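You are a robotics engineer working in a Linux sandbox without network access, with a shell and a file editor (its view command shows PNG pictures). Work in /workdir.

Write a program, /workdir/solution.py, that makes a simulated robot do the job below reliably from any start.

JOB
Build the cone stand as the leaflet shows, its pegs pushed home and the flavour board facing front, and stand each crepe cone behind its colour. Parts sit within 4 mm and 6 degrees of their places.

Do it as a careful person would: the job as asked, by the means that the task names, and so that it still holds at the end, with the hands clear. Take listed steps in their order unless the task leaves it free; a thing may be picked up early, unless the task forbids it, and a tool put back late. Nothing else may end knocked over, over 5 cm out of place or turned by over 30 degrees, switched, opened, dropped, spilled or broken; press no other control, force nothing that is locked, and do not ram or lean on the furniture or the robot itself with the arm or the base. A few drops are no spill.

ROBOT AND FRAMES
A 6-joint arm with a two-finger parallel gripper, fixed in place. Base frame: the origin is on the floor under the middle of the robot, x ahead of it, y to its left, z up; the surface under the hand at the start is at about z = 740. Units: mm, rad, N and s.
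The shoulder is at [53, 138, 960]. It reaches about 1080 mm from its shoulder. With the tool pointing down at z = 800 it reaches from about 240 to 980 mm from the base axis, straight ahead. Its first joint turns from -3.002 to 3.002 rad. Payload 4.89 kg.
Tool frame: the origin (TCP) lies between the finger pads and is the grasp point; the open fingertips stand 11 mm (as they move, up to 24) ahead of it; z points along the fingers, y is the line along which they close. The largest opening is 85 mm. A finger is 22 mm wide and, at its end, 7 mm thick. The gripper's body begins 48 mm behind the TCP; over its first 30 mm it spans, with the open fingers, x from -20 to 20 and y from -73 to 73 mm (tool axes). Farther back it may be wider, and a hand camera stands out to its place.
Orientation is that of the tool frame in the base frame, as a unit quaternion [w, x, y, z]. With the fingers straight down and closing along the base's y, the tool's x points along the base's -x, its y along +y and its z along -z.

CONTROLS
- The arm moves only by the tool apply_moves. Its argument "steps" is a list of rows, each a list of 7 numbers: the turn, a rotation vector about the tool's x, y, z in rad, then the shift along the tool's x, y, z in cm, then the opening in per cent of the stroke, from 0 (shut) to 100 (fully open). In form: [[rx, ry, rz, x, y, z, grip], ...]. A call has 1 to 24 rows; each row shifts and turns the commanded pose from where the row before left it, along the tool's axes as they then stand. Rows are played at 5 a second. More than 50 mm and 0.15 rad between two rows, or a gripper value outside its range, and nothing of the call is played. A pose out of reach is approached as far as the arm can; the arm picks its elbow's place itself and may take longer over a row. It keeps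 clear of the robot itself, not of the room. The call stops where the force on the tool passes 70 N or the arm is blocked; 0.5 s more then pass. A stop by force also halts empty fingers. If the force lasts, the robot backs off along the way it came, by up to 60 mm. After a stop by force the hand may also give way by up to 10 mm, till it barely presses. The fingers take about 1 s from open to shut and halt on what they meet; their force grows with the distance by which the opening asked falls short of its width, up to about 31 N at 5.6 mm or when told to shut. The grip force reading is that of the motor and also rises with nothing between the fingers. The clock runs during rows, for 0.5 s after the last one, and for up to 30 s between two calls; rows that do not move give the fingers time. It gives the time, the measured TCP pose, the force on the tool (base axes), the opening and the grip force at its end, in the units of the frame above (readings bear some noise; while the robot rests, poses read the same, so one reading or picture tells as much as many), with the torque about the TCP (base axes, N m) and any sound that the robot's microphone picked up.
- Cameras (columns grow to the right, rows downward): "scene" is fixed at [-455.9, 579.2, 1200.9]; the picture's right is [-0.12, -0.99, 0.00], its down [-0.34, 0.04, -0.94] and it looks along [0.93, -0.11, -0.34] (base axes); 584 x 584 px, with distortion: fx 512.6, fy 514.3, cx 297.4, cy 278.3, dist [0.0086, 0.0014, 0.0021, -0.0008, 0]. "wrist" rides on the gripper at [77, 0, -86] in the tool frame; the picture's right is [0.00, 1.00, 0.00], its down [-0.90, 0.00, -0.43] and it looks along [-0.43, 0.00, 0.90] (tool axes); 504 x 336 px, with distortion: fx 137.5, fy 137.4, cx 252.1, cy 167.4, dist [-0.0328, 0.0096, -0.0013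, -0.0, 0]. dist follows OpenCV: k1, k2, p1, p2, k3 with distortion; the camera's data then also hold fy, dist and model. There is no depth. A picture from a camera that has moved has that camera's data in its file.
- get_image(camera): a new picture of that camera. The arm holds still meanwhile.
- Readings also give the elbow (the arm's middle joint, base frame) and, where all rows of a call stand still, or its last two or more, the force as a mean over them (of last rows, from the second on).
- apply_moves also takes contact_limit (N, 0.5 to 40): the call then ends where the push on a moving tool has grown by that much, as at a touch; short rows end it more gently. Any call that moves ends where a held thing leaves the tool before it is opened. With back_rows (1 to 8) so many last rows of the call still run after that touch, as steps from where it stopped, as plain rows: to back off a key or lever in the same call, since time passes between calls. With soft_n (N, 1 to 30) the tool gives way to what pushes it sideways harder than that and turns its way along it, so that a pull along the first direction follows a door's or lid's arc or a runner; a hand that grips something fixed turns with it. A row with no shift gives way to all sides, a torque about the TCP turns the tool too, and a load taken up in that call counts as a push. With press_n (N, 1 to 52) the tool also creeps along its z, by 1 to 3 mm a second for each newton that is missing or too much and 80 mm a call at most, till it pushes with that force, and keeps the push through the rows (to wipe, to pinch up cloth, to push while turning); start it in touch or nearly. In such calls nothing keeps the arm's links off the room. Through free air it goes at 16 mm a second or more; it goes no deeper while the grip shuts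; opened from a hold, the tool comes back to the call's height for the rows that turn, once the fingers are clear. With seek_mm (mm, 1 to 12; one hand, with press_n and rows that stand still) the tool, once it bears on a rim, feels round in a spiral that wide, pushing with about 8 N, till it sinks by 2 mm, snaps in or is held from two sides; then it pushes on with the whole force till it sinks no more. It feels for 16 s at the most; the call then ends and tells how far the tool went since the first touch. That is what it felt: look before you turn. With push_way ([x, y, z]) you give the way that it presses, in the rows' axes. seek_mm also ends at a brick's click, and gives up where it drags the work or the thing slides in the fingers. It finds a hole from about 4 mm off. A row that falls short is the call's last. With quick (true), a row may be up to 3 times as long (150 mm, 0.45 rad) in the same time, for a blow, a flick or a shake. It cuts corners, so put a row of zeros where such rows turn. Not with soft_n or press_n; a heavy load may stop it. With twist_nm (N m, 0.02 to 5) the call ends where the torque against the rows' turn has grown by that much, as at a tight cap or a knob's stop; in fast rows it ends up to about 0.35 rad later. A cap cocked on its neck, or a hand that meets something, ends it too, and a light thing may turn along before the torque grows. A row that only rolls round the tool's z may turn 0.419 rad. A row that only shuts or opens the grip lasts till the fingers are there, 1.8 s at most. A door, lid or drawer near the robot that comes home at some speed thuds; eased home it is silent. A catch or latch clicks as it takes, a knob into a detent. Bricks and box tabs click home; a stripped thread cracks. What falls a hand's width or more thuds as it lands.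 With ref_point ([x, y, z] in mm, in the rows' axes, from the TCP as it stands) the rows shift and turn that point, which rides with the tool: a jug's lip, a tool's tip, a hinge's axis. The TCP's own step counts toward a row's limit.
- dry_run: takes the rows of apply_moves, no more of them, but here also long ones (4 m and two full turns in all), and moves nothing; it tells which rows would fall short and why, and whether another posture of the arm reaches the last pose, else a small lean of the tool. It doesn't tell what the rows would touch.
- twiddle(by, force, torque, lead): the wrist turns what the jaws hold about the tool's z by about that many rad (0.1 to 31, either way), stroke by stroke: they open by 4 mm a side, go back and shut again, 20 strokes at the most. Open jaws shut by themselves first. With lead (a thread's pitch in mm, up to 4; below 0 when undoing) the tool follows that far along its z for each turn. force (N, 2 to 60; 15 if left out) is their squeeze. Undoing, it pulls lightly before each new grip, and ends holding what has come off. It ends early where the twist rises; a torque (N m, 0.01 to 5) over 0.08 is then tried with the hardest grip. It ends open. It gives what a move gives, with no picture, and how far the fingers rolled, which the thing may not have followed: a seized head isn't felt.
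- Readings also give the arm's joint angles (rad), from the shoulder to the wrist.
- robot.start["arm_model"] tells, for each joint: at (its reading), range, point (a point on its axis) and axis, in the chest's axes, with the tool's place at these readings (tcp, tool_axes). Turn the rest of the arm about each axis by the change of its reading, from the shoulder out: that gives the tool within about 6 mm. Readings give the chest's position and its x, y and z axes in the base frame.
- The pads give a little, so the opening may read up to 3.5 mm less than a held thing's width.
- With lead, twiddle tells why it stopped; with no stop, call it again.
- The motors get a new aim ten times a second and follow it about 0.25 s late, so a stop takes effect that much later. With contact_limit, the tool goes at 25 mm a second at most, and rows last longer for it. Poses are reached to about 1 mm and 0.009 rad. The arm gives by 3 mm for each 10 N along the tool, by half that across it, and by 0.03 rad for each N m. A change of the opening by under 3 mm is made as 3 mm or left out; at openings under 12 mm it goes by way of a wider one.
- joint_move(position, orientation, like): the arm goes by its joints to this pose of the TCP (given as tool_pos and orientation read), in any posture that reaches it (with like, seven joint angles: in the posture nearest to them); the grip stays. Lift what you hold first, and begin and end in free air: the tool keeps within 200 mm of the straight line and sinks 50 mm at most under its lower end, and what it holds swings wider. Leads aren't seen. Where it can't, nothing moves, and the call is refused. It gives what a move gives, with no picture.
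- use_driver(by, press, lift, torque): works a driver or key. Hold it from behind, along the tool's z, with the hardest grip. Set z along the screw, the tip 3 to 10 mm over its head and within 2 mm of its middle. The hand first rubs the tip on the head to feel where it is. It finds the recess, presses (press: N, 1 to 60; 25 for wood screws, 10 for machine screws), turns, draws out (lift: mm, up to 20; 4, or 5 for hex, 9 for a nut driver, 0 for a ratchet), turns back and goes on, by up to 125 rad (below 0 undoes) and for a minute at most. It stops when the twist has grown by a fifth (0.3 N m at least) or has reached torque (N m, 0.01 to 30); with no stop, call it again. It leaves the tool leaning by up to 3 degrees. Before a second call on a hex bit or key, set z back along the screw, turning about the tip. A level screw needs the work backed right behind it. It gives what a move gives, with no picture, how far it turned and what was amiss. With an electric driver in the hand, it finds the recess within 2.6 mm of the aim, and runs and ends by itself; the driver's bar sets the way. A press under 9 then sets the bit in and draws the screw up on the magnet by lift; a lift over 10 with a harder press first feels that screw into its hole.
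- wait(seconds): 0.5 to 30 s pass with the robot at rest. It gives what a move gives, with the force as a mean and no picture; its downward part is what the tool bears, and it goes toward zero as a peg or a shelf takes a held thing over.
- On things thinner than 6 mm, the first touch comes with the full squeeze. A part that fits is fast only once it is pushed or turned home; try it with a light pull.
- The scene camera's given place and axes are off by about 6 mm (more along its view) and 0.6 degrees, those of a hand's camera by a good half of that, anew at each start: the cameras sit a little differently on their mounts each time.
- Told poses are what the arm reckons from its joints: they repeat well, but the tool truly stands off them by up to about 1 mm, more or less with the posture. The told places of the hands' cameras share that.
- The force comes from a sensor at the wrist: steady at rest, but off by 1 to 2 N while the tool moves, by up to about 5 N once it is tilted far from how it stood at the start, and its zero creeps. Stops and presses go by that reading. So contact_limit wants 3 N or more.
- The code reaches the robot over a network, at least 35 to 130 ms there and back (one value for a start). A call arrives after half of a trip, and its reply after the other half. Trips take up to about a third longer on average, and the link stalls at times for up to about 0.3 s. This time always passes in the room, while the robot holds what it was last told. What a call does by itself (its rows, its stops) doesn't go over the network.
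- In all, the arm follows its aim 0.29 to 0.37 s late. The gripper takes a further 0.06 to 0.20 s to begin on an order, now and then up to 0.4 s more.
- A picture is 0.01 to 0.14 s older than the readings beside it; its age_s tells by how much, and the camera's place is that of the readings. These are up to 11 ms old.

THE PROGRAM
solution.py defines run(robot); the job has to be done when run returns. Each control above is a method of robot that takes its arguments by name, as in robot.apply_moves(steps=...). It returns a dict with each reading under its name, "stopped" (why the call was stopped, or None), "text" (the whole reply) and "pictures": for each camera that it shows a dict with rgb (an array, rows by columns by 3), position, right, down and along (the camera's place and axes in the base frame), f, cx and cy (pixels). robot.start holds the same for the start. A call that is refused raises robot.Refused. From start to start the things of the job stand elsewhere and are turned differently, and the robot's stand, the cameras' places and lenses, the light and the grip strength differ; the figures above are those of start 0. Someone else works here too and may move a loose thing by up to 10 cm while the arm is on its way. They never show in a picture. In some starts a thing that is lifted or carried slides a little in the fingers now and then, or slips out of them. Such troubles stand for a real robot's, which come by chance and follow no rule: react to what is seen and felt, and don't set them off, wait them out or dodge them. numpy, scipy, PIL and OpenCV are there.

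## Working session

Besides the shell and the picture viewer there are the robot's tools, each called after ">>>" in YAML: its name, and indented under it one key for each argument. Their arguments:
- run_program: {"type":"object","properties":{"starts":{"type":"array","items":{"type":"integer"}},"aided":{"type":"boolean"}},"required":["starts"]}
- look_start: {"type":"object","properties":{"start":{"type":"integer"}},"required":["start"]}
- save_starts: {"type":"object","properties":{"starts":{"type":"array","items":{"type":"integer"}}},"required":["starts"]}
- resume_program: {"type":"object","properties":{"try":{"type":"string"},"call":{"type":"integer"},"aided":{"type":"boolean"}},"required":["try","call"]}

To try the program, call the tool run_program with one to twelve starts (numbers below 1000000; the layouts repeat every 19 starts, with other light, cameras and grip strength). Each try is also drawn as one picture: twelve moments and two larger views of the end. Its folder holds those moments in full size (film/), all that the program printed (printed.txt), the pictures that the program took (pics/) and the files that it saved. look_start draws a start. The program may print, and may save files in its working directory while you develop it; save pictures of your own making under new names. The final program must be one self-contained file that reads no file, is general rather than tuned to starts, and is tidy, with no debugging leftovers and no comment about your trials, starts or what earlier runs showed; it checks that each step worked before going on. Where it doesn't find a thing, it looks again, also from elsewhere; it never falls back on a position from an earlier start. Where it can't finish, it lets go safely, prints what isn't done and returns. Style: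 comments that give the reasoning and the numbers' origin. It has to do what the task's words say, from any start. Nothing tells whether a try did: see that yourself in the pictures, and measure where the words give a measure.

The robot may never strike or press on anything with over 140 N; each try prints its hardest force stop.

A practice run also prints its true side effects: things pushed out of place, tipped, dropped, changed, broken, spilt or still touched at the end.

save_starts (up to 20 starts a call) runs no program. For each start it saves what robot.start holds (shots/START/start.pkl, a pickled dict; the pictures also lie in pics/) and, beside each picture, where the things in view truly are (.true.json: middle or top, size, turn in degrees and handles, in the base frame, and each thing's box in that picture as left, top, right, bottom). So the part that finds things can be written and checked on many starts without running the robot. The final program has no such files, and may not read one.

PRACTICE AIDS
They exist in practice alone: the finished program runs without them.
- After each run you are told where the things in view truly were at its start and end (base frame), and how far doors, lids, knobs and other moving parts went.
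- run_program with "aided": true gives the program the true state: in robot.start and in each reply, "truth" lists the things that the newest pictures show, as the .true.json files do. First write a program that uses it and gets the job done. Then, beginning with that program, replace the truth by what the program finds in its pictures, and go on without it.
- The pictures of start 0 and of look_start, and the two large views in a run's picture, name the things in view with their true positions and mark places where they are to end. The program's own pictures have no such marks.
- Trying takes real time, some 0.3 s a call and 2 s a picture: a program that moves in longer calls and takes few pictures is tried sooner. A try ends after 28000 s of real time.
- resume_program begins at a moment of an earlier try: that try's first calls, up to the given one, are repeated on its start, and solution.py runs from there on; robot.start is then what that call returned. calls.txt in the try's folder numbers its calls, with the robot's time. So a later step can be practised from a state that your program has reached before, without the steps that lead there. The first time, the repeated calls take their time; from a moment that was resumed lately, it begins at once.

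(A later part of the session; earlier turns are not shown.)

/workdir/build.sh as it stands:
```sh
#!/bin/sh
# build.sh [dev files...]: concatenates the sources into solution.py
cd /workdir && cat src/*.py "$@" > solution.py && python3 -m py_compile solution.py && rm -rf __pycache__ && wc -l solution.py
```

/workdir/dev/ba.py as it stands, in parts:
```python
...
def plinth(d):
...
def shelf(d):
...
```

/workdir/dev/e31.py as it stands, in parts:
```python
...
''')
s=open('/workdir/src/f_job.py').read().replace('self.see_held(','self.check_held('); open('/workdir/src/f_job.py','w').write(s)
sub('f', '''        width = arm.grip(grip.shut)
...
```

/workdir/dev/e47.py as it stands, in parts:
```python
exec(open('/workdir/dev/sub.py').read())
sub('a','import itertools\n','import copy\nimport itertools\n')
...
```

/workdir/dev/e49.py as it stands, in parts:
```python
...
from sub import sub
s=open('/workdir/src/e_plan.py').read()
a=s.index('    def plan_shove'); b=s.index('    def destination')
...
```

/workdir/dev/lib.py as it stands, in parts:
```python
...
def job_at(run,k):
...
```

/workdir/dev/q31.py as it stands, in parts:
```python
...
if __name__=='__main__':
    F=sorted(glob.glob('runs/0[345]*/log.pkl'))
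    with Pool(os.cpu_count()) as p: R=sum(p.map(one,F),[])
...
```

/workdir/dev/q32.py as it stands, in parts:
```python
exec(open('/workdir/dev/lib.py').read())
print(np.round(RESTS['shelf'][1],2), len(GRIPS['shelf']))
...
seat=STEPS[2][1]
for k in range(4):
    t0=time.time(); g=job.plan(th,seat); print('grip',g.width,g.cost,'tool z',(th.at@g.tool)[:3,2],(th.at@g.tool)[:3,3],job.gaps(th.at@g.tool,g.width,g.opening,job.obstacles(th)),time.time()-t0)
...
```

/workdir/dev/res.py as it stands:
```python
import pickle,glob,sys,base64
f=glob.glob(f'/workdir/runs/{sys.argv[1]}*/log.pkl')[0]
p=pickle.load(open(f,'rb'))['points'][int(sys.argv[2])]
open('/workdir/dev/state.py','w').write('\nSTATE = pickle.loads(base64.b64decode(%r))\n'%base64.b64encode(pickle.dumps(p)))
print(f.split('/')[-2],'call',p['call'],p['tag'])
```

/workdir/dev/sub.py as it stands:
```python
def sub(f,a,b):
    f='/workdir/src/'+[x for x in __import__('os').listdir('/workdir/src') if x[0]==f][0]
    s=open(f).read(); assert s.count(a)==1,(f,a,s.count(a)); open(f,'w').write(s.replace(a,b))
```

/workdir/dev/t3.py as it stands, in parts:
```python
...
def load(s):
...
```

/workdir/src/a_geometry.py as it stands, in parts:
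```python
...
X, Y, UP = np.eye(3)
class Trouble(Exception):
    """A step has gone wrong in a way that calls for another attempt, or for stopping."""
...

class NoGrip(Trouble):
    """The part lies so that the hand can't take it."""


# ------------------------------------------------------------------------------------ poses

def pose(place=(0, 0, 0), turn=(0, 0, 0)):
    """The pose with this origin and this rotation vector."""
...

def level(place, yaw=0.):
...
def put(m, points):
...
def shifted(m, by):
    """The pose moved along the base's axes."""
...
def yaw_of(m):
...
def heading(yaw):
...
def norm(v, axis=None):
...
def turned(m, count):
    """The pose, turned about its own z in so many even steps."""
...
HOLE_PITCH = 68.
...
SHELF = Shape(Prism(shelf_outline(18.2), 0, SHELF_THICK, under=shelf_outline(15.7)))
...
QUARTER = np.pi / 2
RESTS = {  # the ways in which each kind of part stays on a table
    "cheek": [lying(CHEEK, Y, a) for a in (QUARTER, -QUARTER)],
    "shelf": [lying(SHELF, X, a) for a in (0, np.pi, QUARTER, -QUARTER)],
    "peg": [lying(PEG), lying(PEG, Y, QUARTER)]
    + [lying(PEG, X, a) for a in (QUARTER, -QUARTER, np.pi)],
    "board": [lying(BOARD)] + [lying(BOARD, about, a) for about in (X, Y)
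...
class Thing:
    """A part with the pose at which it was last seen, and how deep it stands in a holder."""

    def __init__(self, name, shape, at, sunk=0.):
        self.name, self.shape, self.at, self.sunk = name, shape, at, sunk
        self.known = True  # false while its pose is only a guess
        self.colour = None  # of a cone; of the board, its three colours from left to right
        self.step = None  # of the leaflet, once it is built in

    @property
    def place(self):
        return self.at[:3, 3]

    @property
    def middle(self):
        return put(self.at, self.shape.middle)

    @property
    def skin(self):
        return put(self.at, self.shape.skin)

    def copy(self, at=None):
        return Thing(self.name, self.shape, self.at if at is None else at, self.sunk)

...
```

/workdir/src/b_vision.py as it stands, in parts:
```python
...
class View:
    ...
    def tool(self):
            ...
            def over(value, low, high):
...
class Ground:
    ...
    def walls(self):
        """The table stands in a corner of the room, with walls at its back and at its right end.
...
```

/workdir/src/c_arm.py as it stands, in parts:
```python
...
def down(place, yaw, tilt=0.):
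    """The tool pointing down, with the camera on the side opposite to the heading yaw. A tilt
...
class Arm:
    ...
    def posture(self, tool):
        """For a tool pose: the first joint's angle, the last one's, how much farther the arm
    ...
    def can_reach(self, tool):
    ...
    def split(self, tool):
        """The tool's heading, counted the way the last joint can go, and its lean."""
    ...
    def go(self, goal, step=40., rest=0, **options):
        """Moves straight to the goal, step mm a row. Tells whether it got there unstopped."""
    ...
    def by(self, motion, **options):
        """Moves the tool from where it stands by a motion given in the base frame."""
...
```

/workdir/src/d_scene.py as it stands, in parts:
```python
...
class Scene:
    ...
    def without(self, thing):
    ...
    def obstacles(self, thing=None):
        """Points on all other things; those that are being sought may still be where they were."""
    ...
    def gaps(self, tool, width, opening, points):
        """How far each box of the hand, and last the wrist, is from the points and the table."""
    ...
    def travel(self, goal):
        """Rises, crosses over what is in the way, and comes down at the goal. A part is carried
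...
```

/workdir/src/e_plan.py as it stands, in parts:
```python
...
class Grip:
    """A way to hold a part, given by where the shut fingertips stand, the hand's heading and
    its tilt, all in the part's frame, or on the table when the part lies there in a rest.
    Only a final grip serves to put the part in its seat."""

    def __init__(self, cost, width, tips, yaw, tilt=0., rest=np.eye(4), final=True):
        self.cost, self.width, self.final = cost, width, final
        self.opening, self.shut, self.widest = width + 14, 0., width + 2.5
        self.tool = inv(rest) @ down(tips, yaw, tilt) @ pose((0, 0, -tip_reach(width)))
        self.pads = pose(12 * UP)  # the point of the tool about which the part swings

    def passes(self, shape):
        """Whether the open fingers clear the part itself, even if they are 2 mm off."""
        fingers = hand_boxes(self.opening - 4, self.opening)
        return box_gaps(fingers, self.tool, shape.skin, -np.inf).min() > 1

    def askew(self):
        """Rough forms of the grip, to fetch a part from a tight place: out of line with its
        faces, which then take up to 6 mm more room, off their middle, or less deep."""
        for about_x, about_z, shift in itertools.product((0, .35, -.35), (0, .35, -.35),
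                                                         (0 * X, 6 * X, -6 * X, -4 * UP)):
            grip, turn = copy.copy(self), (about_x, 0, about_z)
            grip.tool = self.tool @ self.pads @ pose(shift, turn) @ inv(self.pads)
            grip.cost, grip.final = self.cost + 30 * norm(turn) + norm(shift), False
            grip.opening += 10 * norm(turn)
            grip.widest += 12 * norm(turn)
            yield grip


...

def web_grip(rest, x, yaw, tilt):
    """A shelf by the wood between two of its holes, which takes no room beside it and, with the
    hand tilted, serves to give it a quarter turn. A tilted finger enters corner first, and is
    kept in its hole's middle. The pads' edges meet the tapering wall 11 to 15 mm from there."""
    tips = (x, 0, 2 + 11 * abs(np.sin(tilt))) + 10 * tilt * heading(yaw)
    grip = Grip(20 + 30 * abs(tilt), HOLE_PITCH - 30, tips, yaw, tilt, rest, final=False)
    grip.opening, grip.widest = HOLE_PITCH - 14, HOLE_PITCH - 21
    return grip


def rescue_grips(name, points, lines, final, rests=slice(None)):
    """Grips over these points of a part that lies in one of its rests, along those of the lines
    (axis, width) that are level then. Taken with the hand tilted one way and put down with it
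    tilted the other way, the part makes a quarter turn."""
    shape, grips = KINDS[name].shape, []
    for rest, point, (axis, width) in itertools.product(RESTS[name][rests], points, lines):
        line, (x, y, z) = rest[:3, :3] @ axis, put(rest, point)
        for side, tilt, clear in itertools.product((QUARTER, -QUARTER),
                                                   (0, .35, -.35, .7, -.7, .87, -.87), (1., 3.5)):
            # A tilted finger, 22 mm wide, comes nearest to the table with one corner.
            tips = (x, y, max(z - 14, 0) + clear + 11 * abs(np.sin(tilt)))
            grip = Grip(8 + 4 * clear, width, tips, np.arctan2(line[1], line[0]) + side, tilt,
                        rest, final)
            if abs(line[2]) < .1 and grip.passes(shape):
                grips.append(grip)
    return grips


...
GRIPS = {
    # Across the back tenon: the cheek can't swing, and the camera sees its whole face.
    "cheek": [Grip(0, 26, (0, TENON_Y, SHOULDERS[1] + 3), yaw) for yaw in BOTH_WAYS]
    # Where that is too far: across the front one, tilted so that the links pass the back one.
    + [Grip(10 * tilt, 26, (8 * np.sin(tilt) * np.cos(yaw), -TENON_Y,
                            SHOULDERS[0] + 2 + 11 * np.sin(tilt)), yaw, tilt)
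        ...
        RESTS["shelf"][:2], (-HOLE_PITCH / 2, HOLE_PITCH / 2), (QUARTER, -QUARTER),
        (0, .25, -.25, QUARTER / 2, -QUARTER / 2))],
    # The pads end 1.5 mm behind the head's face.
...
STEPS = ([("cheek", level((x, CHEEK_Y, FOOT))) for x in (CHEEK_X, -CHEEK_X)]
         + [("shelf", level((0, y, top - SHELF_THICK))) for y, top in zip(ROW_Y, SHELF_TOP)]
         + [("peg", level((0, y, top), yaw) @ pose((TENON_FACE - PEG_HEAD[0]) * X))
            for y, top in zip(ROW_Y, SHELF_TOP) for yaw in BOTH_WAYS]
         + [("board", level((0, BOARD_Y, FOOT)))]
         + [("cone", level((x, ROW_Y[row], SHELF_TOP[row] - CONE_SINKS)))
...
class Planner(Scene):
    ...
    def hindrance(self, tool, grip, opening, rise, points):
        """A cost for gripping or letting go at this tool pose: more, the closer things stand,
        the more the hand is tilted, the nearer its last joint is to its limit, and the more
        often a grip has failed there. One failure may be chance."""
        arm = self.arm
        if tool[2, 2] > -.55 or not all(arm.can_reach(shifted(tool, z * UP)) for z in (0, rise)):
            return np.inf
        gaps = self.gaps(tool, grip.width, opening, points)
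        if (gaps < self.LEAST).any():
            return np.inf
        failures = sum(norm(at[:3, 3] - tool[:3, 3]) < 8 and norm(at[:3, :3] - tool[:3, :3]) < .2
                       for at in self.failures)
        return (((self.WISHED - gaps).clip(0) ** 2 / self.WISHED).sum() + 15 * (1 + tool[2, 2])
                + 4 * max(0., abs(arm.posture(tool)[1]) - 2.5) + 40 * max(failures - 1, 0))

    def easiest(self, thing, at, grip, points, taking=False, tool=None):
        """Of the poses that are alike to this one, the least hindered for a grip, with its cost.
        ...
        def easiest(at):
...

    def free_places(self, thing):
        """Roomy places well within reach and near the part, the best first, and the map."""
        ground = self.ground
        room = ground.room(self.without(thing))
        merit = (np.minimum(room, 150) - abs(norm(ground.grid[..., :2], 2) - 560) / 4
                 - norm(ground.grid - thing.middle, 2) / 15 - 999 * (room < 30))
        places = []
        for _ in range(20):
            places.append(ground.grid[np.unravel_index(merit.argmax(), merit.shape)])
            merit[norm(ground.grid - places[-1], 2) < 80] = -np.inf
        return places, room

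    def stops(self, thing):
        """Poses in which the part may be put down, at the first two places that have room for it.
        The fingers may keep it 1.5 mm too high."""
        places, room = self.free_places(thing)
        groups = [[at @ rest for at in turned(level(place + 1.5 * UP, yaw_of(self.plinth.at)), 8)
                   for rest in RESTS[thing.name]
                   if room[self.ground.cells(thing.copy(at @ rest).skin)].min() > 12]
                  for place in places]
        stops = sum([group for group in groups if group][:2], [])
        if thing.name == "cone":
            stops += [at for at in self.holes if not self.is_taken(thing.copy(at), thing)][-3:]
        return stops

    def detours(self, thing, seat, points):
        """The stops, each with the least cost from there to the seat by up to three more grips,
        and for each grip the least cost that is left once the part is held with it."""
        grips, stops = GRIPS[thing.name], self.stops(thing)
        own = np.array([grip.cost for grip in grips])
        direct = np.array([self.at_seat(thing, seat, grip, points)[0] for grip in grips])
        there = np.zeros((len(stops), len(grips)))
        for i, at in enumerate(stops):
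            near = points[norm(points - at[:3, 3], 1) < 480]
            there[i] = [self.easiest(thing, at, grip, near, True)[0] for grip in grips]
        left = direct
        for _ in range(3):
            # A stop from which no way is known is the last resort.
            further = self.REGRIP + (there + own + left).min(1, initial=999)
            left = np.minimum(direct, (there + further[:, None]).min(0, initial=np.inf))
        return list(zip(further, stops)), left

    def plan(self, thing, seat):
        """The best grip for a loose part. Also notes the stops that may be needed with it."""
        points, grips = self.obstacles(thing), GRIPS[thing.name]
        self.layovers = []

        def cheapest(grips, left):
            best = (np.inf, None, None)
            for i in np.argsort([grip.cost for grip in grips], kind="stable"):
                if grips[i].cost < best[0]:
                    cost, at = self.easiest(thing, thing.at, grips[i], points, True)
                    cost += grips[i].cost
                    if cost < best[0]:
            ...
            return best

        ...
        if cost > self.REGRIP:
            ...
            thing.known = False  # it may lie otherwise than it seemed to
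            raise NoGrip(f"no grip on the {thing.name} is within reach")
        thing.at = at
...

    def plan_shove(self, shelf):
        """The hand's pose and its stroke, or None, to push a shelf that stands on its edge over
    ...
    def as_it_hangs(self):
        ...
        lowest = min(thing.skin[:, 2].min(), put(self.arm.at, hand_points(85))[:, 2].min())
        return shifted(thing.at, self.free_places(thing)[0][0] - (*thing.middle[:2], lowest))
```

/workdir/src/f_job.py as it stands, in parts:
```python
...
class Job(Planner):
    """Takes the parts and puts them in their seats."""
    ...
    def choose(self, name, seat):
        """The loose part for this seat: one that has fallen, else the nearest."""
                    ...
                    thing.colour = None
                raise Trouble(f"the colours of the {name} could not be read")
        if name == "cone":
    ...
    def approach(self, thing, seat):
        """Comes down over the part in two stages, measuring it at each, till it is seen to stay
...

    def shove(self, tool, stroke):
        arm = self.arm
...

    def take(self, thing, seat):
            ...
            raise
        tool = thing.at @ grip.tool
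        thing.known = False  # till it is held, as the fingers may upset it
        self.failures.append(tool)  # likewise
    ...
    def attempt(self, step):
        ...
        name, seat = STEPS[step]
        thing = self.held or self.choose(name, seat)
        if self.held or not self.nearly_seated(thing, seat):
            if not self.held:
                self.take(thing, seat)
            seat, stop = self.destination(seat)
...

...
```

```bash
cd /workdir && cat > dev/e56.py <<'EOF'
exec(open('/workdir/dev/sub.py').read())
s=open('/workdir/src/e_plan.py').read()
a=s.index('    def free_places(self, thing):'); b=s.index('        if thing.name == "cone":\n            stops +=')
sub('e',s[a:b],'''    def free_places(self, thing, at, room):
        """The pose, moved level to the two best places for the part: with 12 mm or more to spare
        all round, well within reach, and near."""
        ground, middle = self.ground, put(at, thing.shape.middle)
        cells = np.round((thing.copy(at).skin - middle) / ground.CELL + 40).astype(int)
        footprint = np.zeros((81, 81), np.uint8)
        footprint[cells[:, 0], cells[:, 1]] = 1
        spare = cv2.erode(room, footprint)
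        merit = (np.minimum(spare, 130) - abs(norm(ground.grid[..., :2], 2) - 560) / 4
                 - norm(ground.grid - thing.middle, 2) / 15 - 999 * (spare < 12))
        for _ in range(2):
            place = ground.grid[np.unravel_index(merit.argmax(), merit.shape)]
            merit[norm(ground.grid - place, 2) < 80] = -np.inf
            yield shifted(at, (place - middle) * (1, 1, 0))

    def stops(self, thing):
        """Poses in which the part may be put down. The fingers may keep it 1.5 mm too high."""
        room = self.ground.room(self.without(thing))
        stops = [stop for at in turned(level((self.table + 1.5) * UP, yaw_of(self.plinth.at)), 8)
                 for rest in RESTS[thing.name] for stop in self.free_places(thing, at @ rest, room)]
''')
sub('e','''        return shifted(thing.at, self.free_places(thing)[0][0] - (*thing.middle[:2], lowest))''',
'''        return next(self.free_places(thing, shifted(thing.at, (self.table - lowest) * UP),
                                     self.ground.room(self.things)))''')
EOF
python3 dev/e56.py && time python3 dev/q32.py
```

```text
[[ 1.    0.    0.    0.  ]
 [ 0.   -1.   -0.    0.05]
 [ 0.    0.   -1.   12.  ]
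 [ 0.    0.    0.    1.  ]] 120
[287.5  357.66 746.5 ] [-0. -0.  1.]
plan shelf 255.1565035213 43.56194490192345 [ 0.71  0.   -0.7 ] 64
grip 38.0 43.56194490192345 tool z [-0.53 -0.47 -0.7 ] [271.41 388.73 766.02] [ 1.99  5.85 23.76 35.71  5.78 22.36 21.25 55.3  15.19] 11.977624893188477
stop [137.5  587.5  769.51] [ 1.   -0.07  0.  ] [ 0.71 -0.05 -0.71] [ 13.87  17.76  31.94  36.44  46.52  82.42  99.    23.73 134.18]
plan shelf 122.66124146632703 43.56194490192345 [-0.71 -0.   -0.71] 64
grip 38.0 43.56194490192345 tool z [-0.71  0.05 -0.71] [159.72 620.09 776.38] [12.37 16.26 28.23 31.74 25.42 25.68 76.33 22.23 31.08] 10.777682065963745
stop [132.5  607.5  747.51] [0. 0. 1.] [-0.05 -0.71 -0.71] [  3.5    7.39  25.42  20.4   10.11  51.78  43.06  92.47 129.19]
plan shelf 1.5625000000000018 0.0 [-0.  0. -1.] 0
grip 56 0.0 tool z [-0.  0. -1.] [132.5  607.5  761.51] [  1.5    7.5   29.37  43.31  57.15  99.    99.    70.82 144.21] 0.02994227409362793
seat
real	0m24.240s
user	0m23.033s
sys	0m1.379s
```

```bash
cd /workdir && python3 dev/res.py 054_start1010 1 && cat > dev/ex13.py <<'EOF'

# ---- experiment: only the first steps
_open = Job.open_steps
Job.open_steps = lambda self: [s for s in _open(self) if s < 4]
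EOF
./build.sh dev/hook.py dev/state.py dev/ex13.py; ls runs | tail -5
```

```text
054_start1010 call 142 shelf
2501 solution.py
052_start1011
053_start1005
053_start1006
053_start1010
054_start1010
```

>>> resume_program:
  try: "054_start1010"
  call: 142
  aided: true

```text
start 1010: the program ran to its end; ended at 1693 s after 448 calls; force stops 0; side effects: none; picture: runs/055_start1010/film.png
truly, at the start (base frame, mm): stand plinth middle [517.0, 368.0, 753.0], turned 131.0 degrees; stand cheek middle [333.0, 558.0, 825.0], turned -47.0 degrees; stand cheek middle [371.0, 517.0, 825.0], turned -47.0 degrees; cone shelf middle [307.0, 361.0, 746.0], turned -43.0 degrees; locking peg middle [85.0, 541.0, 748.0], turned -69.0 degrees; locking peg middle [570.0, 6.0, 748.0], turned -23.0 degrees; red crepe cone middle [819.0, 180.0, 814.0], turned -48.0 degrees; yellow crepe cone middle [813.0, 74.0, 814.0], turned -48.0 degrees; brown crepe cone middle [713.0, 183.0, 814.0], turned -48.0 degrees; cone shelf middle [537.0, 129.0, 746.0], turned -43.0 degrees; locking peg middle [193.0, 523.0, 748.0], turned 135.0 degrees; locking peg middle [681.0, 93.0, 748.0], turned -17.0 degrees; red crepe cone middle [869.0, 126.0, 814.0], turned -48.0 degrees; yellow crepe cone middle [763.0, 129.0, 814.0], turned -48.0 degrees; brown crepe cone middle [769.0, 235.0, 814.0], turned -48.0 degrees; flavour board middle [342.0, 703.0, 773.0], turned 19.0 degrees
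truly, at the end (base frame, mm): stand plinth middle [517.0, 368.0, 753.0], turned 131.0 degrees; stand cheek middle [583.0, 277.0, 829.0], turned 131.0 degrees; stand cheek middle [437.0, 447.0, 829.0], turned 131.0 degrees; cone shelf middle [219.0, 401.0, 746.0], turned 131.0 degrees; locking peg middle [85.0, 541.0, 748.0], turned -69.0 degrees; locking peg middle [570.0, 6.0, 748.0], turned -23.0 degrees; red crepe cone middle [819.0, 180.0, 814.0], turned -48.0 degrees; yellow crepe cone middle [813.0, 74.0, 814.0], turned -48.0 degrees; brown crepe cone middle [713.0, 183.0, 814.0], turned -48.0 degrees; cone shelf middle [537.0, 129.0, 746.0], turned -43.0 degrees; locking peg middle [193.0, 523.0, 748.0], turned 135.0 degrees; locking peg middle [681.0, 93.0, 748.0], turned -17.0 degrees; red crepe cone middle [869.0, 126.0, 814.0], turned -48.0 degrees; yellow crepe cone middle [763.0, 129.0, 814.0], turned -48.0 degrees; flavour board middle [342.0, 703.0, 773.0], turned 19.0 degrees; grooved block middle [352.0, 538.0, 750.0], turned -47.0 degrees
Setback: the shelf is no longer where it was.
Setback: the part slipped out of the fingers.
Setback: the part slipped out of the fingers.
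Setback: the part slipped out of the fingers.
Setback: the part slipped out of the fingers.
Setback: the part slipped out of the fingers.
Setback: the part slipped out of the fingers.
Setback: the part slipped out of the fingers.
Setback: the part slipped out of the fingers.
Setback: the part slipped out of the fingers.
Setback: the part slipped out of the fingers.
Stopped early: the shelf could not be put in its place.
Not in place: shelf, shelf.
built 2 cpu 522 seen 15 worst shelf 275.5 cheek 1.5 board 367.8 peg 296.3 cone 351.4 tilt 0 bbbbbb FLIPPED 10823.03 -1.00|TROUBLE shelf the shelf is no longer where it was [286.9 402.0 785.2]|DROPPED shelf the part slipped out of the fingers [210.8 438.5 796.0]|DROPPED shelf the part slipped out of the fingers [211.2 439.2 795.3]|DROPPED shelf the part slipped out of the fingers [257.3 388.9 796.0]|DROPPED shelf the part slipped out of the fingers [258.1 390.5 795.7]|DROPPED shelf the part slipped out of the fingers [214.0 442.1 795.6]|DROPPED shelf the part slipped out of the fingers [260.3
```

```bash
cd /workdir && head -c 3500 runs/055_start1010/trace.txt; tail -n +143 runs/055_start1010/calls.txt | head -60 | cut -c1-200
```

```text
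== point 0 shelf call 142 t 321.90
searching shelf [287.5 357.7 746.5]
#0 #1 #2 #3 stand 0.92 [2.3 -0.8 -0.7] 0.002
locate shelf [100.5 89.1 288.1 357.4 746.0 0.0 0.0 -1.0] [96.5 89.0 288.1 357.4 746.2 -0.0 0.0 -1.0] [94.1 87.9 288.0 357.4 746.0 0.0 0.0 1.0]
#4 #5 #6 #7 stand 0.90 [0.019 -0.030 0.288] 0.001
locate shelf [100.5 89.2 288.1 357.4 746.0 0.0 0.0 -1.0] [100.5 89.0 288.1 357.5 746.0 0.0 0.0 -1.0] [100.5 89.0 288.1 357.5 746.0 0.0 0.0 -1.0]
FLIPPED 10823.03 -1.00
found [288.1 357.4 746.0] [0.0 0.0 -1.0] truth (287.00 357.00 746.00) 180
plan shelf 257.08 43.56 [0.7 0.0 -0.7] 64
#8 spot shelf 0.98 [-0.1 0.8 0.0]
face 1988.90 -1.00
#9 spot shelf 0.23 [1.6 -0.9 0.0]
TROUBLE shelf the shelf is no longer where it was [286.9 402.0 785.2]
== point 1 shelf call 168 t 404.40
searching shelf [287.9 358.2 746.0]
#10 #11 #12 #13 stand 0.93 [-0.122 -0.240 -0.230] -0.001
locate shelf [100.0 86.7 226.7 406.9 746.0 0.0 0.0 -1.0] [95.7 86.2 226.8 407.1 746.3 -0.0 0.0 -1.0] [93.1 86.0 226.6 407.0 746.0 0.0 0.0 1.0]
#14 #15 #16 #17 stand 0.93 [-0.0 -0.5 0.3] -0.001
locate shelf [101.2 88.8 226.8 407.0 746.0 0.0 0.0 -1.0] [101.2 88.7 226.8 407.1 746.0 0.0 0.0 -1.0] [97.2 88.8 226.7 407.0 745.7 0.0 -0.0 -1.0]
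face 11794.30 -1.00
plan shelf 246.01 43.56 [0.7 0.0 -0.7] 64
#18 spot shelf 0.97 [-0.5 0.4 0.0]
face 1893.77 -1.00
#19 spot shelf 0.94 [0.7 -0.3 0.0]
face 3223.64 -1.00
gripped 39.70 20.00 [-0.9 -1.5 -0.4]
stopped stopped in row 4: the held thing left the tool; the commanded pose is now the measured one
DROPPED shelf the part slipped out of the fingers [210.8 438.5 796.0]
#20 #21 #22 #23 stand 0.94 [-1.2 1.7 -0.3] -0.000
sits 0.91 0.91 [-0.215 0.061 -0.332] 0.003
sits 0.91 0.91 [0.082 -0.100 -0.302] 0.002
== point 2 shelf call 207 t 506.00
searching shelf [227.1 407.6 746.3]
#24 #25 #26 #27 stand 0.93 [1.3 -1.3 0.2] -0.002
locate shelf [101.4 87.3 227.7 407.6 746.0 0.0 0.0 -1.0] [101.3 87.3 227.7 407.6 746.0 0.0 0.0 -1.0] [101.3 87.3 227.7 407.6 746.0 0.0 0.0 -1.0]
#28 #29 #30 #31 stand 0.90 [-0.104 -0.257 -0.010] -0.000
locate shelf [101.6 89.4 227.6 407.7 746.0 0.0 0.0 -1.0] [101.7 89.3 227.6 407.7 746.0 0.0 0.0 -1.0] [97.7 89.4 227.6 407.8 746.0 -0.0 -0.0 -1.0]
face 11573.60 -1.00
found [227.6 407.7 746.0] [0.0 0.0 -1.0] truth (227.00 408.00 746.00) 180
plan shelf 246.01 43.56 [0.7 0.0 -0.7] 64
#32 spot shelf 0.97 [-0.1 0.5 0.0]
face 1988.20 -1.00
#33 spot shelf 0.98 [-0.104 -0.204 0.000]
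face 3364.89 -1.00
gripped 39.70 20.70 [-1.7 -2.1 2.7]
stopped stopped in row 4: the held thing left the tool; the commanded pose is now the measured one
DROPPED shelf the part slipped out of the fingers [211.2 439.2 795.3]
#34 #35 #36 #37 stand 0.94 [-1.4 1.4 -0.1] 0.003
sits 0.91 0.91 [-0.158 0.041 -0.364] 0.004
sits 0.92 0.92 [-0.127 -0.269 -0.220] 0.006
== point 3 shelf call 246 t 629.80
searching shelf [227.2 407.9 746.3]
#38 #39 #40 #41 stand 0.92 [1.5 -1.5 -0.1] -0.001
locate shelf [100.5 87.9 228.5 408.6 746.0 0.0 0.0 -1.0] [100.5 87.9 228.5 408.6 746.0 0.0 0.0 -1.0] [96.4 87.8 228.5 408.6 746.2 0.0 -0.0 -1.0]
#42 #43 #44 #45 stand 0.94 [-0.2 0.6 -0.0] -0.004
locate shelf [102.4 88.5 228.8 408.6 746.0 0.0 0.0 -1.0] [102.5 88.5 228.7 408.6 746.0 0.0 0.0 -1.0] [98.5 88.5 228.8 408.6 745.9 0.0 0.0 -1.0]
face 11516.89 -1.00
found [228.8 408.6 746.0] [0.0 0.0 -1.0] truth (228.00 409.00 746.00) 180
plan shelf 250.71 43.56 [0.7 0.0 -0.7] 64
#46 spot shelf 0.97 [-0.6 0.3 0.0]
face 2106.92 -1.00
#47 spot shelf 1.00 [0.148 -0.259 0.000]
face 3224.29 -1.00
gr143 323.2 s apply_moves
144 327.9 s apply_moves
145 328.0 s get_image
146 331.5 s apply_moves
147 331.6 s get_image
148 335.1 s apply_moves
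149 335.1 s get_image
150 338.7 s apply_moves
151 338.7 s get_image
152 355.9 s apply_moves
153 359.4 s apply_moves
154 359.5 s get_image
155 363.0 s apply_moves
156 363.1 s get_image
157 366.6 s apply_moves
158 366.6 s get_image
159 370.2 s apply_moves
160 370.2 s get_image
161 392.4 s apply_moves
162 397.7 s apply_moves
163 399.4 s apply_moves
164 399.4 s get_image
165 401.1 s apply_moves
166 401.1 s get_image
167 402.5 s apply_moves
168 404.4 s apply_moves
169 405.7 s apply_moves
170 411.2 s apply_moves
171 412.8 s apply_moves
172 412.8 s get_image
173 416.3 s apply_moves
174 416.4 s get_image
175 419.9 s apply_moves
176 420.0 s get_image
177 423.5 s apply_moves
178 423.5 s get_image
179 439.7 s apply_moves
180 442.6 s apply_moves
181 442.6 s get_image
182 446.2 s apply_moves
183 446.2 s get_image
184 449.7 s apply_moves
185 449.8 s get_image
186 453.3 s apply_moves
187 453.4 s get_image
188 475.8 s apply_moves
189 475.8 s get_image
190 477.4 s apply_moves
191 477.5 s get_image
192 478.5 s apply_moves
193 480.4 s apply_moves
194 482.4 s apply_moves
195 483.9 s apply_moves
196 485.2 s apply_moves
197 487.1 s apply_moves
198 488.6 s apply_moves
199 494.1 s apply_moves
200 495.2 s apply_moves
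201 495.3 s get_image
202 498.8 s apply_moves
```

```bash
cd /workdir && cat > dev/e57.py <<'EOF'
exec(open('/workdir/dev/sub.py').read())
s=open('/workdir/src/e_plan.py').read()
a=s.index('def web_grip('); b=s.index('def rescue_grips(')
sub('e',s[a:b],'''def web_grip(rest, x, yaw, tilt):
    """A shelf by the wood between two of its holes, which takes no room beside it. The pads'
    edges meet the tapering wall 10 to 15 mm from a hole's middle. Beyond a tilt of 0.35 rad only
    one corner of a fingertip would enter, and wedge the shelf out; so for a quarter turn the
    hand has to lie low, at 1.22 rad, while the shelf stands on its edge."""
    tips = (x, 0, 2 + 11 * abs(np.sin(tilt))) + 5 * tilt * heading(yaw)
    grip = Grip(20 + 30 * abs(tilt), HOLE_PITCH - 30, tips, yaw, tilt, rest, final=False)
    grip.opening, grip.widest, grip.most_tilt = HOLE_PITCH - 12, HOLE_PITCH - 19, 1.27
    return grip


''')
sub('e','(0, .25, -.25, QUARTER / 2, -QUARTER / 2))],','(0, .2, -.2, .35, -.35))],')
sub('e','''    Only a final grip serves to put the part in its seat."""
''','''    Only a final grip serves to put the part in its seat."""
    most_tilt = .99  # of the hand from the plumb line, as it takes or lets go
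''')
sub('e','''        if tool[2, 2] > -.55 or not all(arm.can_reach(shifted(tool, z * UP)) for z in (0, rise)):
''','''        if (-tool[2, 2] < np.cos(grip.most_tilt)
                or not all(arm.can_reach(shifted(tool, z * UP)) for z in (0, rise))):
''')
EOF
python3 dev/e57.py && time python3 dev/q32.py
```

```text
[[ 1.    0.    0.    0.  ]
 [ 0.   -1.   -0.    0.05]
 [ 0.    0.   -1.   12.  ]
 [ 0.    0.    0.    1.  ]] 120
[287.5  357.66 746.5 ] [-0. -0.  1.]
plan shelf 1071.054397757588 0.0 [ 0. -0. -1.] 64
grip 56 0.0 tool z [-0. -0. -1.] [287.52 357.65 761.5 ] [ 1.31  7.29 27.18 29.51 28.85 60.62 80.62 99.   95.26] 9.581462383270264
stop [212.5  397.5  747.51] [ 0.  0. -1.] [-0.  0. -1.] [  3.     9.    41.    57.7   68.47  99.    99.    99.   149.56]
plan shelf 1070.8125 0.0 [-0.  0. -1.] 64
grip 56 0.0 tool z [-0.  0. -1.] [212.5  397.5  761.51] [  1.5    7.5   39.5   56.5   67.31  99.    99.    99.   148.87] 8.869577169418335
stop [212.5  397.5  747.51] [ 0.  0. -1.] [-0.  0. -1.] [  3.     9.    41.    57.7   68.47  99.    99.    99.   149.56]
plan shelf 1070.8125 0.0 [-0.  0. -1.] 64
grip 56 0.0 tool z [-0.  0. -1.] [212.5  397.5  761.51] [  1.5    7.5   39.5   56.5   67.31  99.    99.    99.   148.87] 8.420634508132935
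stop [212.5  397.5  747.51] [ 0.  0. -1.] [-0.  0. -1.] [  3.     9.    41.    57.7   68.47  99.    99.    99.   149.56]
plan shelf 1070.8125 0.0 [-0.  0. -1.] 64
grip 56 0.0 tool z [-0.  0. -1.] [212.5  397.5  761.51] [  1.5    7.5   39.5   56.5   67.31  99.    99.    99.   148.87] 8.26042103767395
stop [212.5  397.5  747.51] [ 0.  0. -1.] [-0.  0. -1.] [  3.     9.    41.    57.7   68.47  99.    99.    99.   149.56]
real	0m36.635s
user	0m34.721s
sys	0m1.908s
```

```bash
cd /workdir && cat > dev/q33.py <<'EOF'
exec(open('/workdir/dev/lib.py').read())
job,L,vi=job_at('054_start1010',1); job.arm.walls=job.ground.walls()
th=[t for t in job.loose if not t.known][0]; print(th.middle, th.at[2,:3], job.plinth.place)
th.at=th.at@RESTS['shelf'][1] if th.at[2,2]>0 else th.at; th.at=shifted(th.at,(746-th.middle[2])*UP); th.known=True
seat=STEPS[2][1]; points=job.obstacles(th); grips=GRIPS['shelf']
stops=job.stops(th)
G=[i for i,g in enumerate(grips) if g.width<50 and abs(g.tool[2,2])<.95 and g.tool[0,3]>0]
n=0
for at in stops:
    if abs(at[2,2])<.5:
        for i in G:
            tool=at@grips[i].tool
            if tool[2,2]<0 and n<12:
                n+=1; print(np.round(put(at,SHELF.middle)),tool[:3,2],tool[2,0],tool[2,3],job.gaps(tool,38,56,points),job.arm.can_reach(tool),job.arm.posture(tool)[1])
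EOF
python3 dev/q33.py
```

```text
[287.5  357.66 746.5 ] [-0. -0.  1.] [518.89 367.74 739.94]
[278. 348. 770.] [-0.71 -0.62 -0.34] -0.9393727128473788 775.6276346373719 [ 17.42  19.    23.87  29.7   -7.39   7.53  41.38 -33.28   0.9 ] False -3.1316941453907132
[278. 348. 770.] [-0.71 -0.62 -0.34] 0.9393727128473788 775.6276346373719 [17.42 19.   23.87 29.7  -7.39  7.53 -8.68 45.38  0.9 ] True 0.009898508199079805
[278. 348. 770.] [ 0.71  0.62 -0.34] 0.939372712847379 775.6276346373719 [ 17.42  19.    23.87  29.7   32.97  33.36   8.56  99.   -37.25] False -3.099716338795819
[278. 348. 770.] [ 0.71  0.62 -0.34] -0.939372712847379 775.6276346373719 [ 17.42  19.    23.87  29.7   32.97  33.36  81.84 -33.28 -37.25] True 0.041876314793974065
[128. 542. 770.] [-0.71 -0.62 -0.34] -0.9393727128473788 775.6276346373719 [ 17.42  19.    15.44  21.98  32.97 -10.29  61.67 -33.28   6.92] True -3.0095208642853226
[128. 542. 770.] [-0.71 -0.62 -0.34] 0.9393727128473788 775.6276346373719 [ 17.42  19.    15.44  21.98  32.97 -10.29   8.56  75.62   6.92] True 0.13207178930447044
[128. 542. 770.] [ 0.71  0.62 -0.34] 0.939372712847379 775.6276346373719 [ 17.42  10.18   8.49  17.15  30.23  33.36   8.56  94.63 -30.36] True -2.753791874497396
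[128. 542. 770.] [ 0.71  0.62 -0.34] -0.939372712847379 775.6276346373719 [ 17.42  10.18   8.49  17.15  30.23  33.36  78.27 -33.28 -30.36] True 0.38780077909239663
[278. 348. 770.] [ 0.71  0.62 -0.34] 0.9393727128473788 775.6276346373718 [ 17.42  19.    23.87  29.7   32.97  33.36   8.56  99.   -37.25] False -3.099716338795819
[278. 348. 770.] [ 0.71  0.62 -0.34] -0.9393727128473788 775.6276346373718 [ 17.42  19.    23.87  29.7   32.97  33.36  81.84 -33.28 -37.25] True 0.04187631479397411
[278. 348. 770.] [-0.71 -0.62 -0.34] -0.939372712847379 775.6276346373718 [ 17.42  19.    23.87  29.7   -7.39   7.53  41.38 -33.28   0.9 ] False -3.1316941453907132
[278. 348. 770.] [-0.71 -0.62 -0.34] 0.939372712847379 775.6276346373718 [17.42 19.   23.87 29.7  -7.39  7.53 -8.68 45.38  0.9 ] True 0.009898508199079776
```

```bash
cd /workdir && ls -d runs/*/log.pkl | sed 's/runs\///; s/\/log.pkl//' | awk -F_start '{a[$1]=a[$1]" "$2} END{for(k in a) print k":"a[k]}' | sort | tail -22; nproc
```

```text
026: 0
027: 0
028: 8
029: 0 6
031: 0 10 11 2 7 9
032: 11 12 13 14 15 16 2 9
033: 11 16
034: 1 11 13 14 16 17 18 9
036: 23
042: 224 23 254 256 269 271 283 298
043: 200 201 202 203 204 205
044: 200 202 204 206 207 208
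045: 204 207
046: 17 201 203 205 207 283
047: 201 203 205
048: 300 301 302 303 304 305 306 307 308 309
049: 0 11 17 3 303 305
050: 0 11 3 302 303 304
051: 305 310 311 312 313 314 315 316 317 318 319 320
053: 1005 1006 1010
054: 1010
055: 1010
2
```

```bash
cd /workdir && cat > dev/q34.py <<'EOF'
# how often is there a stop on edge that a web grip reaches, by number of places
exec(open('/workdir/dev/lib.py').read())
seen=set()
for d in sorted(glob.glob('/workdir/runs/05[1]*/log.pkl')+glob.glob('/workdir/runs/048*/log.pkl')):
    run=d.split('/')[-2]; n=int(run.split('start')[1])%19
    if n in seen: continue
    P=pickle.load(open(d,'rb'))['points']; k=[i for i,p in enumerate(P) if p['tag']=='shelf']
    if not k: continue
    seen.add(n)
    job,L,vi=job_at(run,k[0]); job.arm.walls=job.ground.walls()
    th=[t for t in job.loose if t.name=='shelf'][0]; points=job.obstacles(th)
    room=job.ground.room(job.without(th)); out=[]
    for tilt in (.35,.45):
        grips=[web_grip(RESTS['shelf'][1],x,y,t) for x in (-34,34) for y in (QUARTER,-QUARTER) for t in (tilt,-tilt)]
        pick=[job.easiest(th,th.at@RESTS['shelf'][1],g,points,True)[0]<99 for g in grips]
        grips=[g for g,p in zip(grips,pick) if p]
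        cnt=np.zeros(6,int)
        for at in turned(level((job.table+1.5)*UP,yaw_of(job.plinth.at)),8):
            at=at@RESTS['shelf'][2]
            ground,middle=job.ground,put(at,SHELF.middle)
            cells=np.round((th.copy(at).skin-middle)/5+40).astype(int); fp=np.zeros((81,81),np.uint8); fp[cells[:,0],cells[:,1]]=1
            spare=cv2.erode(room,fp)
            merit=(np.minimum(spare,130)-abs(norm(ground.grid[...,:2],2)-560)/4-norm(ground.grid-th.middle,2)/15-999*(spare<12))
            for j in range(6):
                place=ground.grid[np.unravel_index(merit.argmax(),merit.shape)]; merit[norm(ground.grid-place,2)<80]=-np.inf
                s=shifted(at,(place-middle)*(1,1,0))
                cnt[j]+=min([job.easiest(th,s,g,points,True)[0] for g in grips],default=999)<99
        out.append((len(grips),cnt))
    print(n,*out,flush=True)
EOF
time python3 dev/q34.py
```

```text
15 (8, array([3, 3, 3, 3, 1, 1])) (8, array([3, 3, 3, 4, 1, 3]))
16 (8, array([2, 4, 1, 1, 0, 1])) (8, array([3, 4, 3, 1, 0, 3]))
17 (8, array([2, 1, 1, 0, 0, 0])) (8, array([2, 2, 1, 0, 0, 1]))
18 (8, array([3, 2, 2, 1, 3, 0])) (8, array([4, 4, 2, 2, 4, 1]))
0 (8, array([2, 1, 1, 0, 0, 1])) (8, array([4, 2, 1, 0, 0, 1]))
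1 (6, array([0, 3, 4, 1, 2, 0])) (6, array([2, 4, 4, 3, 2, 2]))
2 (8, array([2, 1, 1, 1, 0, 0])) (8, array([3, 3, 3, 2, 2, 1]))
3 (4, array([1, 1, 1, 1, 1, 1])) (2, array([0, 0, 0, 0, 0, 0]))
4 (8, array([3, 2, 2, 2, 0, 1])) (8, array([3, 2, 3, 3, 1, 1]))
5 (8, array([2, 2, 1, 1, 0, 0])) (8, array([2, 4, 1, 1, 1, 0]))
6 (8, array([2, 1, 0, 1, 0, 0])) (8, array([2, 2, 0, 1, 0, 1]))
7 (6, array([3, 2, 0, 2, 3, 2])) (6, array([4, 3, 3, 3, 4, 2]))
8 (6, array([2, 1, 2, 1, 0, 0])) (6, array([4, 2, 2, 3, 1, 0]))
9 (8, array([1, 0, 1, 1, 1, 0])) (8, array([5, 3, 3, 1, 2, 0]))
10 (8, array([2, 3, 2, 2, 3, 0])) (8, array([4, 4, 3, 2, 3, 0]))
11 (8, array([1, 2, 2, 2, 0, 2])) (8, array([3, 3, 2, 2, 0, 3]))
12 (8, array([2, 2, 1, 1, 0, 1])) (8, array([3, 4, 2, 2, 1, 2]))
13 (8, array([0, 2, 2, 2, 0, 0])) (6, array([2, 2, 2, 2, 1, 1]))
14 (6, array([2, 1, 2, 1, 2, 0])) (6, array([4, 2, 2, 4, 2, 1]))
real	1m25.053s
user	1m18.106s
sys	0m2.212s
```

```bash
cd /workdir && cat > dev/e58.py <<'EOF'
exec(open('/workdir/dev/sub.py').read())
sub('a','''class NoGrip(Trouble):
    """The part lies so that the hand can't take it."""


''','')
sub('a','''    def copy(self, at=None):
''','''    @property
    def on_edge(self):
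        return self.name == "shelf" and abs(self.at[2, 2]) < .55

    def copy(self, at=None):
''')
sub('e','raise NoGrip(','raise Trouble(')
sub('e','''        left = direct
        for _ in range(3):
            # A stop from which no way is known is the last resort.
            further = self.REGRIP + (there + own + left).min(1, initial=999)
''','''        # From its edge a shelf is pushed over. A stop with no known way on is the last resort.
        limit = np.array([self.REGRIP if thing.copy(at).on_edge else 999 for at in stops])
        left = direct
        for _ in range(3):
            further = self.REGRIP + np.minimum((there + own + left).min(1), limit)
''')
s=open('/workdir/src/f_job.py').read()
a=s.index('    def shove(self, tool, stroke):'); b=s.index('        tool = thing.at @ grip.tool\n        thing.known = False  # till')
sub('f',s[a:b],'''    def shove(self, shelf):
        """Pushes a shelf over from its edge. Tells whether the hand had room for it."""
        arm, way = self.arm, self.plan_shove(shelf)
        if not way:
            return False
        tool, stroke = way
        arm.opening = 0.
        self.travel(shifted(tool, 50 * UP))
        shelf.known = False
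        # A shelf tips at under 1 N, so 4 N means that it has met something.
        if arm.go(tool, step=5, contact_limit=4):
            arm.go(shifted(tool, stroke), step=5, contact_limit=4)
        arm.by(pose(50 * UP - 3 * stroke / norm(stroke)), step=10)
        return True

    def take(self, thing, seat):
        arm = self.arm
        grip, back = self.approach(thing, seat)
''')
sub('f','''        thing = self.held or self.choose(name, seat)
''','''        thing = self.held or self.choose(name, seat)
        if not self.held and thing.on_edge and self.shove(thing):
            return
''')
EOF
python3 dev/e58.py && grep -n NoGrip src/*.py dev/q32.py; sed -i 's/range(4)/range(1)/' dev/q32.py; python3 dev/q32.py; python3 dev/res.py 055_start1010 2;  ./build.sh dev/hook.py dev/state.py dev/ex13.py
```

```text
[[ 1.    0.    0.    0.  ]
 [ 0.   -1.   -0.    0.05]
 [ 0.    0.   -1.   12.  ]
 [ 0.    0.    0.    1.  ]] 120
[287.5  357.66 746.5 ] [-0. -0.  1.]
plan shelf 184.90539739314744 30.5 [-0.34  0.   -0.94] 64
grip 38.0 30.5 tool z [ 0.25  0.22 -0.94] [260.53 379.19 767.39] [  2.02   7.48  35.35  51.32  64.75  99.    90.29  71.07 159.16] 14.19080924987793
stop [232.5  502.5  769.61] [ 1.   -0.07  0.  ] [ 0.94 -0.06 -0.34] [17.52 17.45  8.07 13.9  21.28 19.68  8.66 98.32 43.19]
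055_start1010 call 207 shelf
2507 solution.py
```

>>> resume_program:
  try: "055_start1010"
  call: 207
  aided: true

```text
start 1010: the program ran to its end; ended at 648 s after 52 calls; force stops 0; side effects: none; picture: runs/056_start1010/film.png
truly, at the start (base frame, mm): stand plinth middle [517.0, 368.0, 753.0], turned 131.0 degrees; stand cheek middle [333.0, 558.0, 825.0], turned -47.0 degrees; stand cheek middle [371.0, 517.0, 825.0], turned -47.0 degrees; cone shelf middle [307.0, 361.0, 746.0], turned -43.0 degrees; locking peg middle [85.0, 541.0, 748.0], turned -69.0 degrees; locking peg middle [570.0, 6.0, 748.0], turned -23.0 degrees; red crepe cone middle [819.0, 180.0, 814.0], turned -48.0 degrees; yellow crepe cone middle [813.0, 74.0, 814.0], turned -48.0 degrees; brown crepe cone middle [713.0, 183.0, 814.0], turned -48.0 degrees; cone shelf middle [537.0, 129.0, 746.0], turned -43.0 degrees; locking peg middle [193.0, 523.0, 748.0], turned 135.0 degrees; locking peg middle [681.0, 93.0, 748.0], turned -17.0 degrees; red crepe cone middle [869.0, 126.0, 814.0], turned -48.0 degrees; yellow crepe cone middle [763.0, 129.0, 814.0], turned -48.0 degrees; brown crepe cone middle [769.0, 235.0, 814.0], turned -48.0 degrees; flavour board middle [342.0, 703.0, 773.0], turned 19.0 degrees
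truly, at the end (base frame, mm): stand plinth middle [517.0, 368.0, 753.0], turned 131.0 degrees; stand cheek middle [583.0, 277.0, 829.0], turned 131.0 degrees; stand cheek middle [437.0, 447.0, 829.0], turned 131.0 degrees; cone shelf middle [234.0, 491.0, 757.0], turned 78.0 degrees; locking peg middle [85.0, 541.0, 748.0], turned -69.0 degrees; locking peg middle [570.0, 6.0, 748.0], turned -23.0 degrees; red crepe cone middle [819.0, 180.0, 814.0], turned -48.0 degrees; yellow crepe cone middle [813.0, 74.0, 814.0], turned -48.0 degrees; brown crepe cone middle [713.0, 183.0, 814.0], turned -48.0 degrees; cone shelf middle [537.0, 129.0, 746.0], turned -43.0 degrees; locking peg middle [193.0, 523.0, 748.0], turned 135.0 degrees; locking peg middle [681.0, 93.0, 748.0], turned -17.0 degrees; red crepe cone middle [869.0, 126.0, 814.0], turned -48.0 degrees; yellow crepe cone middle [763.0, 129.0, 814.0], turned -48.0 degrees; brown crepe cone middle [769.0, 235.0, 814.0], turned -48.0 degrees; flavour board middle [342.0, 703.0, 773.0], turned 19.0 degrees
Setback: a move was cut short (None).
Setback: a move was cut short (None).
Setback: a move was cut short (None).
Setback: a move was cut short (None).
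Setback: a move was cut short (None).
Setback: a move was cut short (None).
Setback: a move was cut short (None).
Setback: a move was cut short (None).
Setback: a move was cut short (None).
Setback: a move was cut short (None).
Setback: a move was cut short (None).
Setback: a move was cut short (None).
Stopped early: the shelf could not be put in its place.
Not in place: shelf, shelf.
built 2 cpu 55 seen 15 worst shelf 275.5 cheek 1.5 board 367.8 peg 296.3 cone 351.4 tilt 0 bbbbbb TROUBLE shelf a move was cut short (None) [209.0 466.6 906.0]|TROUBLE shelf a move was cut short (None) [209.0 466.6 906.0]|TROUBLE shelf a move was cut short (None) [209.0 466.6 906.0]|TROUBLE shelf a move was cut short (None) [209.0 466.6 906.0]|TROUBLE shelf a move was cut short (None) [209.0 466.6 906.0]|TROUBLE shelf a move was cut short (None) [209.0 466.6 906.0]|TROUBLE shelf a move was cut short (None) [209.0 466.6 906.0]|TROUBLE shelf a move was cut short (None) [209.0 466.6 906.0]|TROU
```

```bash
cd /workdir && head -c 3000 runs/056_start1010/trace.txt | cut -c1-500
```

```text
== point 0 shelf call 207 t 506.00
searching shelf [227.1 407.6 746.3]
#0 #1 #2 #3 stand 0.91 [1.2 -1.5 -0.0] -0.001
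locate shelf [101.2 87.8 227.7 407.6 746.0 0.0 0.0 -1.0] [101.2 87.7 227.6 407.6 746.0 0.0 0.0 -1.0] [97.1 87.6 227.7 407.7 746.3 -0.0 0.0 -1.0]
#4 #5 #6 #7 stand 0.92 [0.2 -0.4 0.9] 0.003
locate shelf [102.0 89.1 227.7 407.6 746.0 0.0 0.0 -1.0] [102.0 89.0 227.8 407.7 746.0 0.0 0.0 -1.0] [98.1 89.1 227.7 407.6 745.9 0.0 0.0 -1.0]
face 11118.36 -1.00
found [227.7 407.6 746.0] [0.0 0.0 -1.0] truth (227.00 408.00 746.00) 180
plan shelf 184.94 30.50 [-0.3 0.0 -0.9] 64
#8 spot shelf 0.99 [0.357 0.092 0.000]
face 4634.60 -1.00
#9 spot shelf 0.98 [0.263 0.126 0.000]
face 1478.75 -1.00
gripped 42.80 20.30 [0.0 0.6 1.8]
lifted 42.80 [0.7 1.1 0.5]
#10 held 0.96 [-0.233 -0.244 0.341] [0.002 -0.008 -0.005] [-0.5 -0.2 0.2]
short [-0.3 3.1 0.4] [0.007 -0.070 0.181] (np.float64(1.4555547963056092), np.float64(-1.7068383898203177), np.float64(433.5467969607689)) [1.4 0.5 0.0 2.2 2.9 2.7 -1.6]  robot's body; short by 2.0 mm and 0.105 rad) joints allow a turn about the tool's z of: [2.269, 0.0] chest position: [0.1, -0.1, 960.0] chest axes: [[1.0, 0.0, 0.0], [0.0, 1.0, 0.0], [0.0, 0.0, 1.0]]
TROUBLE shelf a move was cut short (None) [209.0 466.6 906.0]
== point 1 shelf call 237 t 614.30
short [33.9 3.0 -11.8] [0.007 -0.070 0.181] (np.float64(1.4555547963056092), np.float64(-1.7068383898203177), np.float64(433.17613985439027)) [1.4 0.5 0.0 2.2 2.9 2.7 -1.6]  robot's body; short by 9.0 mm and 0.052 rad) joints allow a turn about the tool's z of: [2.269, 0.0] chest position: [0.1, -0.1, 960.0] chest axes: [[1.0, 0.0, 0.0], [0.0, 1.0, 0.0], [0.0, 0.0, 1.0]]
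TROUBLE shelf a move was cut short (None) [209.0 466.6 906.0]
== point 2 shelf call 238 t 615.40
short [33.9 3.0 -11.8] [0.007 -0.070 0.181] (np.float64(1.4555547963056092), np.float64(-1.7068383898203177), np.float64(433.17613985439027)) [1.4 0.5 0.0 2.2 2.9 2.7 -1.6]  robot's body; short by 9.0 mm and 0.052 rad) joints allow a turn about the tool's z of: [2.269, 0.0] chest position: [0.1, -0.1, 960.0] chest axes: [[1.0, 0.0, 0.0], [0.0, 1.0, 0.0], [0.0, 0.0, 1.0]]
TROUBLE shelf a move was cut short (None) [209.0 466.6 906.0]
== point 3 shelf call 239 t 616.50
short [33.9 3.0 -11.8] [0.007 -0.070 0.181] (np.float64(1.4555547963056092), np.float64(-1.7068383898203177), np.float64(433.17613985439027)) [1.4 0.5 0.0 2.2 2.9 2.7 -1.6]  robot's body; short by 9.0 mm and 0.052 rad) joints allow a turn about the tool's z of: [2.269, 0.0] chest position: [0.1, -0.1, 960.0] chest axes: [[1.0, 0.0, 0.0], [0.0, 1.0, 0.0], [0.0, 0.0, 1.0]]
TROUBLE shelf a move was cut short (None) [209.0 466.6 906.0]
== point 4 shelf call 240 t 617.60
short [33.9 3.0 -11.8] [0.007 -0.070 0.181] (np.float64(1.4555547963056092), np.float64(-1.7068383898203177), np.float64(433.17613985439027)) [1.4 0.5 0.0 2.2 2.9 2.7 -1.6]  robot's body; short by 9.0 mm and 0.052 rad) joints allow a turn about the tool's z of: [2.269, 0.0] chest 
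```

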